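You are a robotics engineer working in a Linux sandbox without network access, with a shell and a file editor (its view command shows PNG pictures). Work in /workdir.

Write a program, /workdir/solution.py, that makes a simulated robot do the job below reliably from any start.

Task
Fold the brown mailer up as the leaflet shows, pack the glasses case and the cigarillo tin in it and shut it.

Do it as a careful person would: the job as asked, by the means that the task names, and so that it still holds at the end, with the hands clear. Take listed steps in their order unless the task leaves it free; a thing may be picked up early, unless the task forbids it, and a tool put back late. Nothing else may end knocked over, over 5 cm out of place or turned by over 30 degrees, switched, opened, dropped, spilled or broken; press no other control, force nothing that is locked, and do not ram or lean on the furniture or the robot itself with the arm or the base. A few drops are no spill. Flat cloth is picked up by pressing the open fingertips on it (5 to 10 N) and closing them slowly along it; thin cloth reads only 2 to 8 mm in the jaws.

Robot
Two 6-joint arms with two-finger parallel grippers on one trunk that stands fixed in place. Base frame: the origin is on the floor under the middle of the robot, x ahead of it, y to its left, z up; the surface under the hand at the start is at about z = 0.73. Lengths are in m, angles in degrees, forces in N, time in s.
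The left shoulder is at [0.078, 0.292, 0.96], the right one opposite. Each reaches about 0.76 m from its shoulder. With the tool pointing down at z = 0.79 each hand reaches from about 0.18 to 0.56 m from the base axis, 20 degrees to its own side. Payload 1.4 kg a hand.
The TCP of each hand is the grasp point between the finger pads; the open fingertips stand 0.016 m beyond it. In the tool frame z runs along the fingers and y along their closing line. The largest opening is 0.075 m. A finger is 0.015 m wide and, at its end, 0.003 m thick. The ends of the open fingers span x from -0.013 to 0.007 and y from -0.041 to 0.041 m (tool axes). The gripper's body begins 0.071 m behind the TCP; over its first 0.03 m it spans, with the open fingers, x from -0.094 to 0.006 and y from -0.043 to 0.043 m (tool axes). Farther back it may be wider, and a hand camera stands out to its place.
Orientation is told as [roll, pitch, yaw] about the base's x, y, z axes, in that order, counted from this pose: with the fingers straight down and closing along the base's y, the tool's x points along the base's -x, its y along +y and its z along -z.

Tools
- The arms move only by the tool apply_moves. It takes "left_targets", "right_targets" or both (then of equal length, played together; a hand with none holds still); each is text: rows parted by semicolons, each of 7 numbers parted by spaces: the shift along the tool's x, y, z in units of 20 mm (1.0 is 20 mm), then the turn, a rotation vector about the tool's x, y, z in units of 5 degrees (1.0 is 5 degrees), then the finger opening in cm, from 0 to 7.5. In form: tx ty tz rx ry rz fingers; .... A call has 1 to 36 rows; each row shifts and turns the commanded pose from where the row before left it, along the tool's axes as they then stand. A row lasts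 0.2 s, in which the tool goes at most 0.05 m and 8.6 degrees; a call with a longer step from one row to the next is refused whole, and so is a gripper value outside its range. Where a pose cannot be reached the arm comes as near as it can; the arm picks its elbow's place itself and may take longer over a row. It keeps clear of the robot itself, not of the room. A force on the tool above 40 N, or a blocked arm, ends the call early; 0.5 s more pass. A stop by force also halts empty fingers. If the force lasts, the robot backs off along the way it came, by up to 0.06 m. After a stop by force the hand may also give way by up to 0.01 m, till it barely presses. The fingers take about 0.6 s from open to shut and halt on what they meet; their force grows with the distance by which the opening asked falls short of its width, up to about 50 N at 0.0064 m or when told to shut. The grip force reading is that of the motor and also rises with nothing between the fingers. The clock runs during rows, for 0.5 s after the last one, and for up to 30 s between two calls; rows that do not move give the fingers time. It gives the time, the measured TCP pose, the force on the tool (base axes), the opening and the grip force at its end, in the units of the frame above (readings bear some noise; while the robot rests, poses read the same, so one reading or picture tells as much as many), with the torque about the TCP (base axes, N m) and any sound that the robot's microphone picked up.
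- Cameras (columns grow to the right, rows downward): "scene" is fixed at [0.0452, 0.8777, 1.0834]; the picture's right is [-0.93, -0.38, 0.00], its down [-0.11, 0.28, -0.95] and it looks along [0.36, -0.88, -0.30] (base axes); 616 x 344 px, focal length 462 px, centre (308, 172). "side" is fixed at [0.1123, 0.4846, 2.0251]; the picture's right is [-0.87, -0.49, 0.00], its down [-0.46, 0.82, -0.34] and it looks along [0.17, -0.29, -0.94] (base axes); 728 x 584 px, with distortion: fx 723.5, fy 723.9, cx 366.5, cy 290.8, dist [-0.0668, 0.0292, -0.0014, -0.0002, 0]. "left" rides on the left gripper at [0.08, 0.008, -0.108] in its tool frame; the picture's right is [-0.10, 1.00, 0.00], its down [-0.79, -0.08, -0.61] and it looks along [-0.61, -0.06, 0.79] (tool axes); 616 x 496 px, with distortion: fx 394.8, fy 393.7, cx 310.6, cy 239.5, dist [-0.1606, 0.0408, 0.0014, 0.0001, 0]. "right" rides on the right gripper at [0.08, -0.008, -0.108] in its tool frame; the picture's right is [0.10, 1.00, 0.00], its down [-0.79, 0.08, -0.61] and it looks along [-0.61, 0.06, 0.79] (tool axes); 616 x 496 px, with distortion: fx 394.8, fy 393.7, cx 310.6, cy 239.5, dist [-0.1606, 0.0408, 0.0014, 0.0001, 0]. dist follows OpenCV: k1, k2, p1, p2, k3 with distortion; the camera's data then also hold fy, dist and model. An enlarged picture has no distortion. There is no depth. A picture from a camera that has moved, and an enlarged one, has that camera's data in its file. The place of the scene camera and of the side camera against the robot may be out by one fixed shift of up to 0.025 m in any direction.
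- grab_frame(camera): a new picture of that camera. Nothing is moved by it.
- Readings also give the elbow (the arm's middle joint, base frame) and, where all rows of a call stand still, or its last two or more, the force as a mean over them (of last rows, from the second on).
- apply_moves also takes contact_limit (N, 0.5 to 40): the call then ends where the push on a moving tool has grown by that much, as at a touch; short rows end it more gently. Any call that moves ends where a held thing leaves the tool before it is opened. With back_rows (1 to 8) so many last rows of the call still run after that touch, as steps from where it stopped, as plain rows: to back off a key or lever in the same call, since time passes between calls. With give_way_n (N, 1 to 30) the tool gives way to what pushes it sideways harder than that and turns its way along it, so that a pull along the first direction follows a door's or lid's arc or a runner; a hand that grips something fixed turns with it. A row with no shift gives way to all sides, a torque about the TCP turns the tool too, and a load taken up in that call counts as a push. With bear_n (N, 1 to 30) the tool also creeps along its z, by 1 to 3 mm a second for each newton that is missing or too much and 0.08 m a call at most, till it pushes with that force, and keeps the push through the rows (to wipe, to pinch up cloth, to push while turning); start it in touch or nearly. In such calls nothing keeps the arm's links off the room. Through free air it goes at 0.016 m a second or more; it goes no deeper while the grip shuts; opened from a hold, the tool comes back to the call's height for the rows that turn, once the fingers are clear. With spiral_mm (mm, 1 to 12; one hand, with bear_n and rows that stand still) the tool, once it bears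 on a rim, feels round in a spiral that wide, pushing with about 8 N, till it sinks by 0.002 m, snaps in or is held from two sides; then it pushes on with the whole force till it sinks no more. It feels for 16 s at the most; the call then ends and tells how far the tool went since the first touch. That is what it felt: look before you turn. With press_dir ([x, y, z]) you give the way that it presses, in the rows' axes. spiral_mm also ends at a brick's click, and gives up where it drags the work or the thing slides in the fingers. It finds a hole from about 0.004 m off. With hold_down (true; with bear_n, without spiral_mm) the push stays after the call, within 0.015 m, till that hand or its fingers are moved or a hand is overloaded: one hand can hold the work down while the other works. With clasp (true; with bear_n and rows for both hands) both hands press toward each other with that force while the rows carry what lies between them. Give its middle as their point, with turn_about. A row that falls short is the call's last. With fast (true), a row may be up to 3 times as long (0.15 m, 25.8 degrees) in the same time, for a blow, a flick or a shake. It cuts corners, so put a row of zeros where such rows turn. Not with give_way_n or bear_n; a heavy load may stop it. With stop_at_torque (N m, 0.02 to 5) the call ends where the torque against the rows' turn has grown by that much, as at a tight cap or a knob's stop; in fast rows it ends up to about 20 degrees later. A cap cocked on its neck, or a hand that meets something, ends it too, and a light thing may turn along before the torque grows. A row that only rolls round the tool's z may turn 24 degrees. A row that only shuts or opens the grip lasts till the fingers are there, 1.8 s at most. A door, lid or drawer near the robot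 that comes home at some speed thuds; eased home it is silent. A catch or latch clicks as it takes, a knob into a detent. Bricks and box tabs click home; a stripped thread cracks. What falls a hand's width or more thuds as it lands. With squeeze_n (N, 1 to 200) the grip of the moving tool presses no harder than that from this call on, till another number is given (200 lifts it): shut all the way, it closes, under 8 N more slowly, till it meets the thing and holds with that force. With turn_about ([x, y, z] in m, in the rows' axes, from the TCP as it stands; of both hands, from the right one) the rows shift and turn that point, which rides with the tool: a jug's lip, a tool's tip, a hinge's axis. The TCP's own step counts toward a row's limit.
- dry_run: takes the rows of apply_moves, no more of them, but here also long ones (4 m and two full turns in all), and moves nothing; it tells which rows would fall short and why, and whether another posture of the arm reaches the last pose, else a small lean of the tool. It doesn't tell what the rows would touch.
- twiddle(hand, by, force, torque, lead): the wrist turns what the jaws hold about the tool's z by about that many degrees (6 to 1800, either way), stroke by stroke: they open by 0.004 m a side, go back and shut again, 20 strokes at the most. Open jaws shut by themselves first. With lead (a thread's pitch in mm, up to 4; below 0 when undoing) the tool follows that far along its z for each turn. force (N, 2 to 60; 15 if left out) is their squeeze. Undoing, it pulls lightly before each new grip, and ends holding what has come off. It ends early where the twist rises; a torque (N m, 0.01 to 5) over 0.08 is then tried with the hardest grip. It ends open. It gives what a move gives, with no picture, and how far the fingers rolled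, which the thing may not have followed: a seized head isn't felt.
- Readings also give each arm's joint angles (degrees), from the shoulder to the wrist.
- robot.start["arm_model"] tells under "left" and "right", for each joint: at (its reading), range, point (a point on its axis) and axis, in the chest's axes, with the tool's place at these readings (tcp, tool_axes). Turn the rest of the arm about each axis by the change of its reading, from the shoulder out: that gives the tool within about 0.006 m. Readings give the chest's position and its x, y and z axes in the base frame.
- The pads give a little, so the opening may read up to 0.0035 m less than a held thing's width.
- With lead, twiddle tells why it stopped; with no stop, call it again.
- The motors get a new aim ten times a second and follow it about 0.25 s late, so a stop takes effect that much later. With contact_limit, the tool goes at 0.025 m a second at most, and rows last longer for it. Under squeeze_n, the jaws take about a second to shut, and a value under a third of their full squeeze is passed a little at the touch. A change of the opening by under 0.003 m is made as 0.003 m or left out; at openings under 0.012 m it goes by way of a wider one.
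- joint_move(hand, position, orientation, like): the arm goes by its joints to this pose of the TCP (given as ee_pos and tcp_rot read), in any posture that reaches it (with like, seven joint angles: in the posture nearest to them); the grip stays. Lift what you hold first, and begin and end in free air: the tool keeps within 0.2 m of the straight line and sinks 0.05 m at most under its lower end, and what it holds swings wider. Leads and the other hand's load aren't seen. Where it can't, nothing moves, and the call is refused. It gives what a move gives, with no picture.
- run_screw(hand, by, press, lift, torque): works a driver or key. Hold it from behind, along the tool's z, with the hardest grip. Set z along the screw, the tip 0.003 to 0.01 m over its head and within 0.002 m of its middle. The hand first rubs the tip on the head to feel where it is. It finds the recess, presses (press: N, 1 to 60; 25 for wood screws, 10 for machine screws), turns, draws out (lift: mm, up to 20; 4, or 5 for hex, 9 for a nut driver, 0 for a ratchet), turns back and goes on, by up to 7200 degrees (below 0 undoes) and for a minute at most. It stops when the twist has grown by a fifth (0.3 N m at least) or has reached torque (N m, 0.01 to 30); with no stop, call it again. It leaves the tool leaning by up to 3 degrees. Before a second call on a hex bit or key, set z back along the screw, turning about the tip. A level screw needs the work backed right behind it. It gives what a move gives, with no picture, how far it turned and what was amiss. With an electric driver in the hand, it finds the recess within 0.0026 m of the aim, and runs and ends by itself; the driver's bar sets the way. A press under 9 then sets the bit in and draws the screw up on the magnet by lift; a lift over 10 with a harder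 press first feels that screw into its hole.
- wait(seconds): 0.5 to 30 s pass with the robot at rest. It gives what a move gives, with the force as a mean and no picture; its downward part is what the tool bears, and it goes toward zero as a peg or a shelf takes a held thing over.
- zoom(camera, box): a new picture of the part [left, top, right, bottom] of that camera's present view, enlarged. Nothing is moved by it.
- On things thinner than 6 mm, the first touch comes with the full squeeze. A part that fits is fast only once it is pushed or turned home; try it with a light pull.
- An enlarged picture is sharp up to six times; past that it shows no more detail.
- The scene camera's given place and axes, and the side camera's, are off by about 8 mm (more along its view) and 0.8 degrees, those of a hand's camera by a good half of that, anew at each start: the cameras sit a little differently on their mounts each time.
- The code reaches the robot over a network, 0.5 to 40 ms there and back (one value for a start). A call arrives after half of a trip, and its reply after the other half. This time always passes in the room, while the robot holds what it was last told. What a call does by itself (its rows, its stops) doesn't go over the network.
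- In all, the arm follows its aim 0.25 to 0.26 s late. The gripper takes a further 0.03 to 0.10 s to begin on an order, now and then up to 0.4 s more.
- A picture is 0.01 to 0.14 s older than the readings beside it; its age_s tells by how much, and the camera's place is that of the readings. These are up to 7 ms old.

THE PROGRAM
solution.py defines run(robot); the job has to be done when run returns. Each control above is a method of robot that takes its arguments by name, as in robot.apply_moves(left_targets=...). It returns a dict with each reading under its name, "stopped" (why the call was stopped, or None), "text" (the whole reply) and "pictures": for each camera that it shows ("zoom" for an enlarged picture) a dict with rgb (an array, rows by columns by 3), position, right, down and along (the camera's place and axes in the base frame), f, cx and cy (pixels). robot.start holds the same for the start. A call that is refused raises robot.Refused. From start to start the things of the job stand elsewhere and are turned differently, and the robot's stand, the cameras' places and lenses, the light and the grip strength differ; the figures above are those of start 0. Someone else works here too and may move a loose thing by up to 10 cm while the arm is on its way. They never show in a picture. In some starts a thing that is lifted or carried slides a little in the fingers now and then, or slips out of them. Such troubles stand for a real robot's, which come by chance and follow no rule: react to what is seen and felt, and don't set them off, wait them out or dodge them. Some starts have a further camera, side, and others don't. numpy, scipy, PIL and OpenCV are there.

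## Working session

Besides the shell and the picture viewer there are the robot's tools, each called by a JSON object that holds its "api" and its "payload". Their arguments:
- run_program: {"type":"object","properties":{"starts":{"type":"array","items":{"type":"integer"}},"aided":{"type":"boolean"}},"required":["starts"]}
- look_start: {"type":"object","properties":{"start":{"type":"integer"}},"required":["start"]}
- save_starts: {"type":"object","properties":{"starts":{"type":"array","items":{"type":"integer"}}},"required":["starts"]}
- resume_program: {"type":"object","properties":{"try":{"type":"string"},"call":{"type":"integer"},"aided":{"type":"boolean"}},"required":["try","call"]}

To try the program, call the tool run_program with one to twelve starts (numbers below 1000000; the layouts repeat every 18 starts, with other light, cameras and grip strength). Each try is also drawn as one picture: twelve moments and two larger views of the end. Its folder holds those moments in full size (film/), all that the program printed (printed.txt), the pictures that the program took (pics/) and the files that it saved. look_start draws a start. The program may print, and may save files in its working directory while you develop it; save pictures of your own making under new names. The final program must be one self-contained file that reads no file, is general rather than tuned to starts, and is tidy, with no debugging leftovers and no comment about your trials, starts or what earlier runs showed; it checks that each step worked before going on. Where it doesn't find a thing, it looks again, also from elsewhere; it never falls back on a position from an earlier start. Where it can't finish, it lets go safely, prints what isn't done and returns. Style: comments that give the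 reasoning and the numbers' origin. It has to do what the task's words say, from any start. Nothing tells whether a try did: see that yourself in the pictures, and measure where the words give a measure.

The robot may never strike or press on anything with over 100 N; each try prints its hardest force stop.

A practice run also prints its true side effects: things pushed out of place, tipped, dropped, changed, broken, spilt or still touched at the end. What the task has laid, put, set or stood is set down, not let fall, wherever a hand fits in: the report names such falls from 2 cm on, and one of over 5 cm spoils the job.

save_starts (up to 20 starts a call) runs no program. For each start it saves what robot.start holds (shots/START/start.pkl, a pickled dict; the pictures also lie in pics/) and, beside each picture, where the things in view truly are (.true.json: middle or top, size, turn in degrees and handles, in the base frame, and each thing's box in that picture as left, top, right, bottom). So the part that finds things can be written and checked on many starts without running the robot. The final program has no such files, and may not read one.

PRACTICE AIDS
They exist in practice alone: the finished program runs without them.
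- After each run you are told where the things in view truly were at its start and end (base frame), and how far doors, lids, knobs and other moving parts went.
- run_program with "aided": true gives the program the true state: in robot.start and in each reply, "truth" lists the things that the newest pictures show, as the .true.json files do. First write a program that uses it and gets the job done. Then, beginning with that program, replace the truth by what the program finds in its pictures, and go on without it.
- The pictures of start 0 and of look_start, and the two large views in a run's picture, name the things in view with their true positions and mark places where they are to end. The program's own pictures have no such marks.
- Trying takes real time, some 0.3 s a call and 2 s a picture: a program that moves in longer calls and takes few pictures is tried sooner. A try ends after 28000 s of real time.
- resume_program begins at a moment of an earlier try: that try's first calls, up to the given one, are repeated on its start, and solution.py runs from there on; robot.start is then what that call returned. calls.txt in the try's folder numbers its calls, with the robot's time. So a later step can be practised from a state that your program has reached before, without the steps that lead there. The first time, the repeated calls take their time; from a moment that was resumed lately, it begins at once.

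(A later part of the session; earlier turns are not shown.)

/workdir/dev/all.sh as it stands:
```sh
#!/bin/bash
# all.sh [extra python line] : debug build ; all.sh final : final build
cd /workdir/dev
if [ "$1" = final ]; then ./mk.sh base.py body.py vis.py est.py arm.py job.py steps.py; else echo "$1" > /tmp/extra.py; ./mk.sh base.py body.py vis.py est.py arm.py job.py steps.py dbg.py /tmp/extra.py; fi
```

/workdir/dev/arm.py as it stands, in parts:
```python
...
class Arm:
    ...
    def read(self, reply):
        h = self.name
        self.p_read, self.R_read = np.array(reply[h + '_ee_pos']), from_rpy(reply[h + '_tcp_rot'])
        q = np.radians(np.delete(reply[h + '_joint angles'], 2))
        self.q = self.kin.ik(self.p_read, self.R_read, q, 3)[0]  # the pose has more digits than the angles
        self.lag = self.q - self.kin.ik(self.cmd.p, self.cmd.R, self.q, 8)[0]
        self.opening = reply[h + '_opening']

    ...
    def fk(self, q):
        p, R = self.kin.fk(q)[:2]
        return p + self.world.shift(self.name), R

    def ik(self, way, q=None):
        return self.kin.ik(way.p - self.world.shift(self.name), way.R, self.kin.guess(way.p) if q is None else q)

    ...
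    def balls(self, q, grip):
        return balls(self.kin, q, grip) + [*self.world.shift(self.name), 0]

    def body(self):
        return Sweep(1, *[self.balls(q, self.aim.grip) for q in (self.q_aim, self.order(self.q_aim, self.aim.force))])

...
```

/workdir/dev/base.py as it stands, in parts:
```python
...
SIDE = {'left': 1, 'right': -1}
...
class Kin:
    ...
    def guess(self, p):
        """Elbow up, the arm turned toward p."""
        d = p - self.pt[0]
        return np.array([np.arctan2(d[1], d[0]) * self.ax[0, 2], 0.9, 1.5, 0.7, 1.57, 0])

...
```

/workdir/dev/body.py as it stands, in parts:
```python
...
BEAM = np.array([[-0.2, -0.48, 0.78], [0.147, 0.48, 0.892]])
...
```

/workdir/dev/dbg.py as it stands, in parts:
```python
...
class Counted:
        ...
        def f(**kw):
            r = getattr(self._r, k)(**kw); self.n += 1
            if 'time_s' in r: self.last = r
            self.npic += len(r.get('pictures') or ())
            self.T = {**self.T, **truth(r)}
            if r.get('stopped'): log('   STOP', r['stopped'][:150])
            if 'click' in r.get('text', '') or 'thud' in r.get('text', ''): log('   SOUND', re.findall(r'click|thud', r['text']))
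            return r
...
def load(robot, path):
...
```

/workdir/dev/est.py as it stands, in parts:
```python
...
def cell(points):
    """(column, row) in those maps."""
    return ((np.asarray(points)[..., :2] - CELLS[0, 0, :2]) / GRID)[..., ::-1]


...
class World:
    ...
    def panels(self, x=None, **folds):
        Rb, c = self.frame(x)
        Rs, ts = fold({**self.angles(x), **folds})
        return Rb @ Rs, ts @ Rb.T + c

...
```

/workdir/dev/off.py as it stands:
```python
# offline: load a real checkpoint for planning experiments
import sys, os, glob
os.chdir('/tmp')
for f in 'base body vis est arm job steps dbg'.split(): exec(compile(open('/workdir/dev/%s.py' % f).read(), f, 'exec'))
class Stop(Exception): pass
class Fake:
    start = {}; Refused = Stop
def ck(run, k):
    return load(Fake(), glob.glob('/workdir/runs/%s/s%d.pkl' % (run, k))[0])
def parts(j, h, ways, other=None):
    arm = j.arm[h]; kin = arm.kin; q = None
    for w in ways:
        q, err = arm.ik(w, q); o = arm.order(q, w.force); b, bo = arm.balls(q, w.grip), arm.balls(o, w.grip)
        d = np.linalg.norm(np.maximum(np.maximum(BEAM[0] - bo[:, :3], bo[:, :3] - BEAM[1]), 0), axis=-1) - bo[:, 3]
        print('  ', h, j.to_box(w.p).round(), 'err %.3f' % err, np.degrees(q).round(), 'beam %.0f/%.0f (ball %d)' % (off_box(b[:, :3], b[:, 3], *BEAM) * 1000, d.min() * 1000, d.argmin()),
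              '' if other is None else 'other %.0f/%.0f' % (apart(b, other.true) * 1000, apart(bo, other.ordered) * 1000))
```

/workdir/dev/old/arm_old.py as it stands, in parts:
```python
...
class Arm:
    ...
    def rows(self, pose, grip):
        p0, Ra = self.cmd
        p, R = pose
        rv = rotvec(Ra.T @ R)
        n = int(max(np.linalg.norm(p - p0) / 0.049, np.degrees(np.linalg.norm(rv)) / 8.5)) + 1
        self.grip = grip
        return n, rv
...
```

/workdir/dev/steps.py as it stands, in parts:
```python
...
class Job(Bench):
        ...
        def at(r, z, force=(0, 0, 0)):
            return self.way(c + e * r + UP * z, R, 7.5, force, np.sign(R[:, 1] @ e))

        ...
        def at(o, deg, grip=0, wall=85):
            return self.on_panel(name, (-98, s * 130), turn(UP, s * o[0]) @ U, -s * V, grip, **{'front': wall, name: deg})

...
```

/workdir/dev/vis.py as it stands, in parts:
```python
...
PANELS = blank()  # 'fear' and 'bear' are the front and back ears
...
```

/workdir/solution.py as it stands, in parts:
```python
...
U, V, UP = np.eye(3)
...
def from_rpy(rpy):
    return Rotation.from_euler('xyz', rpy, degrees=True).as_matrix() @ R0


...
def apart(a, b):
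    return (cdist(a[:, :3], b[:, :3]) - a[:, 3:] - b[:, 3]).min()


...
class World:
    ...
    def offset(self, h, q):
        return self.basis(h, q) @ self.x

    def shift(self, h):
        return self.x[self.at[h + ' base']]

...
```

```bash
cd /workdir/dev && cat > /tmp/o4.py <<'E'
exec(open('/workdir/dev/off.py').read())
j=ck('054_start11',3); D=pickle.load(open('/workdir/runs/056_start11/body.pkl','rb')); rows=[]
from collections import Counter
C=Counter()
for h,a,t in D:
    m=re.search(r'\(row (\d+): (.*?); short by ([\d.]+) m',t)
    if not m: C['ok']+=1; continue
    C[m[2]]+=1
    if 'meet' not in m[2]: continue
    k=int(m[1])-1; p=a[0]-U*(0.01*k-min(0.01,float(m[3]))); kin=j.arm[h].kin; q=kin.ik(p,a[1],kin.guess(p))[0]; b=balls(kin,q,7.5)
    d=np.linalg.norm(np.maximum(np.maximum(BEAM[0]-b[:,:3],b[:,:3]-BEAM[1]),0),axis=-1)-b[:,3]
    rows.append((h,q,b,d.min(),d.argmin(),m[2][-10:],kin))
print(C)
print('beam-limited: n',sum(r[3]<0.012 for r in rows),'range',np.percentile([r[3]*1000 for r in rows if r[3]<0.012],[0,10,50,90,100]))
for h,q,b,dm,k,why,kin in rows:
    if dm>=0.012:
        pts=kin.fk(q)[2]; s=SIDE[h]
        rad=np.linalg.norm(b[:-4,:2]-kin.pt[0][:2],axis=1)-b[:-4,3]; rad[b[:-4,2]>1.02]=1
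        print(h[0],why,np.degrees(q).round(),'beam %.0f(%d)'%(dm*1000,k),'axis %.0f(%d) z%.0f'%(rad.min()*1000,rad.argmin(),b[rad.argmin(),2]*1000),'w',((pts[4]-kin.pt[0])*[1,s,1]*1000).round())
print(kin.pt*1000, len(b))
E
python3 /tmp/o4.py | cut -c1-140 | head -50
```

```text
Counter({"the arm would meet the robot's body": 127, 'joint 6 at its end (1 is at the shoulder)': 8, 'joint 3 at its end (1 is at the should
beam-limited: n 70 range [-26.  -26.    3.7   9.8  11.9]
l bot's body [-31.  -3. 170.  -3.  55.  57.] beam 14(39) axis 73(50) z998 w [151.  91.  18.]
l bot's body [ 33. -20. 173. -10.  86. 118.] beam 16(9) axis 48(50) z1017 w [143. -92.  63.]
l bot's body [  6.  -5. 163.  12.  76. -84.] beam 19(27) axis 97(50) z1018 w [194. -20.  33.]
l bot's body [ 23.  14. 156.   8.  77. 114.] beam 17(13) axis 119(13) z800 w [210. -89.  -6.]
l bot's body [ 38.  -2. 149.  22.  70.  41.] beam 20(1) axis 126(42) z943 w [ 198. -153.   69.]
l bot's body [  0.   0. 142.  42.  61.   0.] beam 44(42) axis 57(42) z962 w [253.  -1.  72.]
l bot's body [ 45.  12. 139.  33.  90. -45.] beam 18(27) axis 149(42) z918 w [ 201. -199.   41.]
l bot's body [-20.  15. 165.  -4.  55.  66.] beam 18(9) axis 103(50) z969 w [182.  67. -21.]
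l bot's body [ -17.   -8.  161.   24.   64. -109.] beam 13(27) axis 103(26) z857 w [184.  57.  41.]
l bot's body [ -9. -13. 163.  18.  91.  81.] beam 18(13) axis 106(9) z843 w [185.  30.  50.]
l bot's body [ -21.    2.  167.    1.   58. -113.] beam 20(27) axis 89(50) z994 w [175.  66.   9.]
l bot's body [ 30.  -2. 166. -11.  71. -60.] beam 18(27) axis 90(50) z1006 w [ 179. -102.   40.]
l bot's body [-47.  17. 145.  37.  51.  29.] beam 18(9) axis 101(42) z969 w [167. 177.  -3.]
l bot's body [-28.   1. 151.  33.  78.  61.] beam 18(9) axis 108(9) z866 w [200. 108.  42.]
l bot's body [ 59.  -3. 157.  -1. 113. -40.] beam 18(27) axis 126(42) z908 w [ 122. -203.   65.]
l bot's body [ 35.   1. 152.  11.  66. -52.] beam 18(23) axis 144(42) z854 w [ 204. -140.   51.]
l bot's body [ 39.   4. 149.  10.  67. -47.] beam 18(23) axis 149(42) z857 w [ 203. -166.   53.]
l bot's body [-41.   2. 156.  28.  45.  36.] beam 14(9) axis 84(42) z978 w [155. 135.  21.]
l bot's body [-14.  -4. 154.  32.  87.  76.] beam 17(13) axis 104(9) z862 w [208.  50.  46.]
l bot's body [  8. -47. 175.  17.  91. -84.] beam 18(27) axis 64(40) z984 w [132. -18.  80.]
l bot's body [ -4. -12. 148.  31.  67.  -4.] beam 17(42) axis 52(42) z935 w [233.  16. 100.]
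l bot's body [-16.   2. 143.  44.  65. -18.] beam 27(42) axis 48(42) z945 w [236.  67.  60.]
l bot's body [ -23.  -12.  171.    1.   50. -115.] beam 22(27) axis 61(50) z1011 w [156.  66.  35.]
l bot's body [ -7.   7. 167.  -5.  75.  83.] beam 19(9) axis 90(50) z984 w [187.  23.  -1.]
l bot's body [-46.  14. 155.  17.  46.  32.] beam 13(40) axis 84(42) z938 w [152. 160. -10.]
l bot's body [ -2.   1. 143.  40.  63.  -2.] beam 33(42) axis 54(42) z951 w [252.   8.  64.]
l bot's body [ -8.  30. 166. -26.  48.  80.] beam 20(9) axis 95(50) z937 w [191.  26. -48.]
r bot's body [ -4. -15. 174.  -1.  86.  87.] beam 20(23) axis 51(50) z1009 w [162.  10.  37.]
r bot's body [  6.   9. 166.  -7.  54.  98.] beam 19(23) axis 98(50) z983 w [198. -22.   0.]
r bot's body [-25. -24. 153.  39.  71. -25.] beam 16(42) axis 36(42) z934 w [176.  81. 108.]
r bot's body [ 18.  10. 161.  -1.  65. 110.] beam 17(23) axis 116(50) z987 w [202. -68.   2.]
r bot's body [ 23.   3. 173. -31.  66. -67.] beam 21(13) axis 65(50) z984 w [171. -73.  27.]
r bot's body [ 35.  -8. 150.  32.  79.  36.] beam 16(23) axis 97(42) z949 w [ 188. -132.   80.]
r bot's body [ 46.   2. 161. -17.  84. -48.] beam 19(13) axis 112(50) z1007 w [ 162. -166.   48.]
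r bot's body [ -15.    0.  154.   34.   58. -108.] beam 17(13) axis 105(10) z854 w [204.  54.  31.]
r bot's body [-50.  12. 155.  16.  48.  31.] beam 13(39) axis 84(42) z935 w [145. 171.  -1.]
r bot's body [ -24.  -22.  171.   12.   49. -116.] beam 13(13) axis 91(40) z963 w [148.  64.  50.]
r bot's body [ 35. -20. 157.  24.  80.  35.] beam 13(28) axis 84(42) z932 w [ 164. -116.   91.]
r bot's body [-17.  -6. 153.  37.  71.  72.] beam 16(23) axis 103(24) z879 w [201.  62.  54.]
r bot's body [-15.   2. 170.  -7.  57.  74.] beam 21(23) axis 78(50) z989 w [174.  46.   8.]
r bot's body [-12.  -8. 155.  35.  65.  77.] beam 15(23) axis 103(26) z866 w [200.  41.  53.]
r bot's body [  8.  -5. 143.  40.  92.   8.] beam 36(42) axis 55(42) z954 w [245. -33.  91.]
r bot's body [ 44.  -5. 151.  21.  92. -47.] beam 14(13) axis 132(42) z917 w [ 172. -166.   71.]
r bot's body [ -9. -20. 164.  22.  77.  81.] beam 16(23) axis 105(25) z857 w [175.  28.  64.]
r bot's body [-17.   4. 168.  -1.  63.  72.] beam 17(23) axis 87(50) z990 w [177.  53.   4.]
r bot's body [-14.  -7. 159.  25.  69.  75.] beam 13(23) axis 102(25) z851 w [191.  48.  40.]
r bot's body [ -23.   10.  150.   37.   59. -118.] beam 17(9) axis 105(12) z864 w [206.  89.  10.]
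r bot's body [-14.  -3. 166.   7.  49.  72.] beam 17(23) axis 88(50) z1007 w [179.  46.  22.]
```

```bash
cd /workdir/dev && cat > /tmp/o5.py <<'E'
exec(open('/workdir/dev/off.py').read())
j=ck('054_start11',3); kin=j.arm['left'].kin; kr=j.arm['right'].kin
q=np.radians([-26.7,17.4,155,14.3,61.5,50.5]); b=balls(kin,q,7.5)
d=np.linalg.norm(np.maximum(np.maximum(BEAM[0]-b[:,:3],b[:,:3]-BEAM[1]),0),axis=-1)-b[:,3]; print('read pose beam',d.min()*1000,d.argmin(),b[d.argmin()]*1000)
print(np.degrees(j.world.offset('left',q)), j.world.shift('left')*1000)
p=np.array([0.349,0.196,0.749]); qr=kr.ik(p,from_rpy([3.4,-44.9,78.0]),kr.guess(p))[0]; print('other',apart(b,balls(kr,qr,0))*1000)
# refit: what extra margin do the fingers need
D=pickle.load(open('/workdir/runs/056_start11/body.pkl','rb')); out=[]
for h,a,t in D:
    m=re.search(r'\(row (\d+): (.*?); short by ([\d.]+) m',t)
    if not m or 'meet' not in m[2] or int(m[1])<3: continue
    k=int(m[1])-1; p=a[0]-U*(0.01*k-min(0.01,float(m[3]))); kin=j.arm[h].kin; q=kin.ik(p,a[1],kin.guess(p))[0]; b=balls(kin,q,7.5)
    dB=np.linalg.norm(np.maximum(np.maximum(BEAM[0]-b[:,:3],b[:,:3]-BEAM[1]),0),axis=-1)-b[:,3]
    c=kin.pt[0]*[1,1,0]; col=np.linalg.norm(b[:-4,:3]-(c+UP*np.clip(b[:-4,2:3],0.89,1.0)),axis=1)-b[:-4,3]
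    out.append((dB.min()*1000,dB.argmin(),col.min()*1000,col.argmin(),b[dB.argmin(),2]*1000))
out=np.array(out); print(kin.pt[:2]*1000)
far=out[out[:,2]>62]
for name,sel in (('finger',far[:,1]<28),('palm',(far[:,1]>=28)&(far[:,1]<42)),('cam',far[:,1]>=42)): print(name,sel.sum(),np.percentile(far[sel,0],[0,10,50,90,100]) if sel.any() else '')
print(out[out[:,2]<=62].round())
E
python3 /tmp/o5.py; grep -n "near, bite, lift, off = \|self.move({h: near" ../runs/054_start11/solution.py | head
```

```text
read pose beam 18.863931350892635 9 [179.9 304.6 815.2  14. ]
[-0.2  0.2  0.6  6.   0.7 -0.4] [29.5 -4.9 -2.7]
other 74.87797130087996
[[  60.  -299.9  919.1]
 [  80.  -299.7  960. ]]
finger 63 [-11.1   3.6  15.7  19.6  21.4]
palm 5 [-1.6  4.1 12.7 13.5 13.9]
cam 26 [-26.  -26.    5.5   7.    8.7]
[[-26.  42.  33.  42. 881.]
 [-26.  42.  35.  42. 888.]
 [-26.  42.  48.  42. 882.]
 [ 16.   9.  49.  50. 860.]
 [ -1.  40.  58.  50. 909.]
 [ -7.  42.  44.  42. 911.]
 [-20.  42.  32.  42. 898.]
 [  3.   9.  54.  50. 879.]
 [ 44.  42.  57.  42. 962.]
 [-26.  42.  33.  42. 886.]
 [-26.  42.  43.  42. 888.]
 [ 18.  27.  23.  50. 862.]
 [ 17.  42.  52.  42. 935.]
 [-26.  42.  47.  42. 889.]
 [ 27.  42.  48.  42. 945.]
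 [ 10.   9.  53.  50. 872.]
 [-26.  42.  41.  42. 890.]
 [ 22.  27.  62.  50. 850.]
 [  2.  27.  60.  50. 887.]
 [ 33.  42.  54.  42. 951.]
 [-18.  42.  39.  42. 900.]
 [ 20.  23.  52.  50. 824.]
 [ -4.  42.  33.  42. 914.]
 [ 16.  42.  36.  42. 934.]
 [ -2.  42.  26.  42. 916.]
 [ 13.  13.  57.  50. 867.]
 [-26.  42.  61.  42. 876.]
 [ 36.  42.  55.  42. 954.]
 [ -0.  13.  31.  50. 885.]
 [ 20.  23.  47.  50. 851.]
 [ 19.  13.  58.  50. 825.]
 [-26.  42.  43.  42. 874.]
 [-12.  42.  56.  42. 906.]]
1314:        self.move({h: near[1:]}, 0.012)
1316:        near, bite, lift, off = self.edge_lift(P, R)
1317:        self.move({h: near[1:]})
```

```bash
cd /workdir/dev
cat > /tmp/o6.py <<'E'
exec(open('/workdir/dev/off.py').read())
ims=[]
for run in ('054_start11','054_start0','054_start9'):
    j=ck(run,3); im=np.dstack([np.clip(j.table*4000,0,255)]*3).astype(np.uint8); im[j.table==0]=(0,0,160); im=cv2.resize(im,None,fx=3,fy=3,interpolation=0)
    x=j.world.x.copy(); x[j.world.at['box']]=j.place; print(j.place*[1000,1000,57])
    for R,t,p in zip(*j.world.panels(x),PANELS.values()):
        cv2.polylines(im,[(cell(p.outline@R[:,:2].T+t)*3).astype(np.int32)],True,(0,160,0),1)
    a,b=(cell([0.1,-0.25])*3).astype(int),(cell([0.8,0.65])*3).astype(int)
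    ims.append(im[a[1]:b[1],a[0]:b[0]][::-1,::-1])
cv2.imwrite('/workdir/pics/a.png',cv2.resize(np.hstack(ims),None,fx=0.6,fy=0.6,interpolation=cv2.INTER_AREA))
E
python3 /tmp/o6.py
```

```text
[335. 210.  -8.]
[355. 220.  -2.]
[375. 240.   1.]
```

View /workdir/pics/a.png

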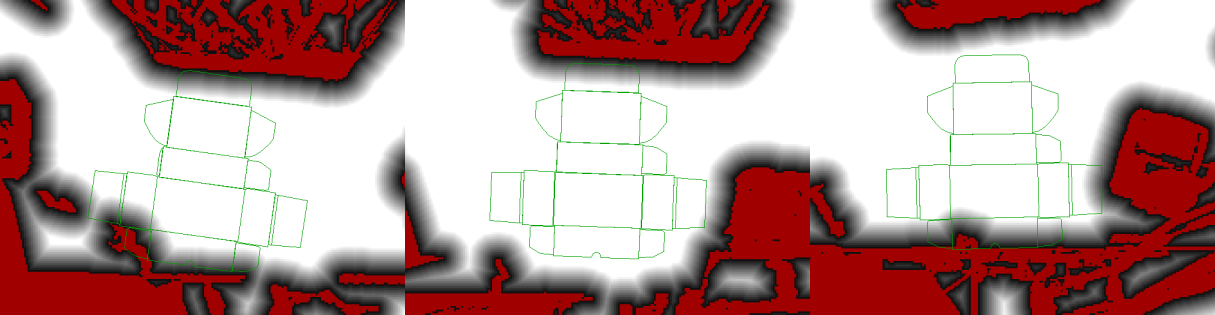

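```bash
cd /workdir; wc -l dev/*.py; cat all.sh
```

```text
   302 dev/arm.py
    97 dev/base.py
    64 dev/body.py
   137 dev/dbg.py
   369 dev/est.py
   264 dev/job.py
    85 dev/loc.py
    29 dev/looks.py
    16 dev/off.py
    25 dev/rec.py
    17 dev/sheet.py
   198 dev/sim.py
   561 dev/steps.py
    10 dev/t2.py
    25 dev/t7.py
   184 dev/vis.py
  2383 total
```

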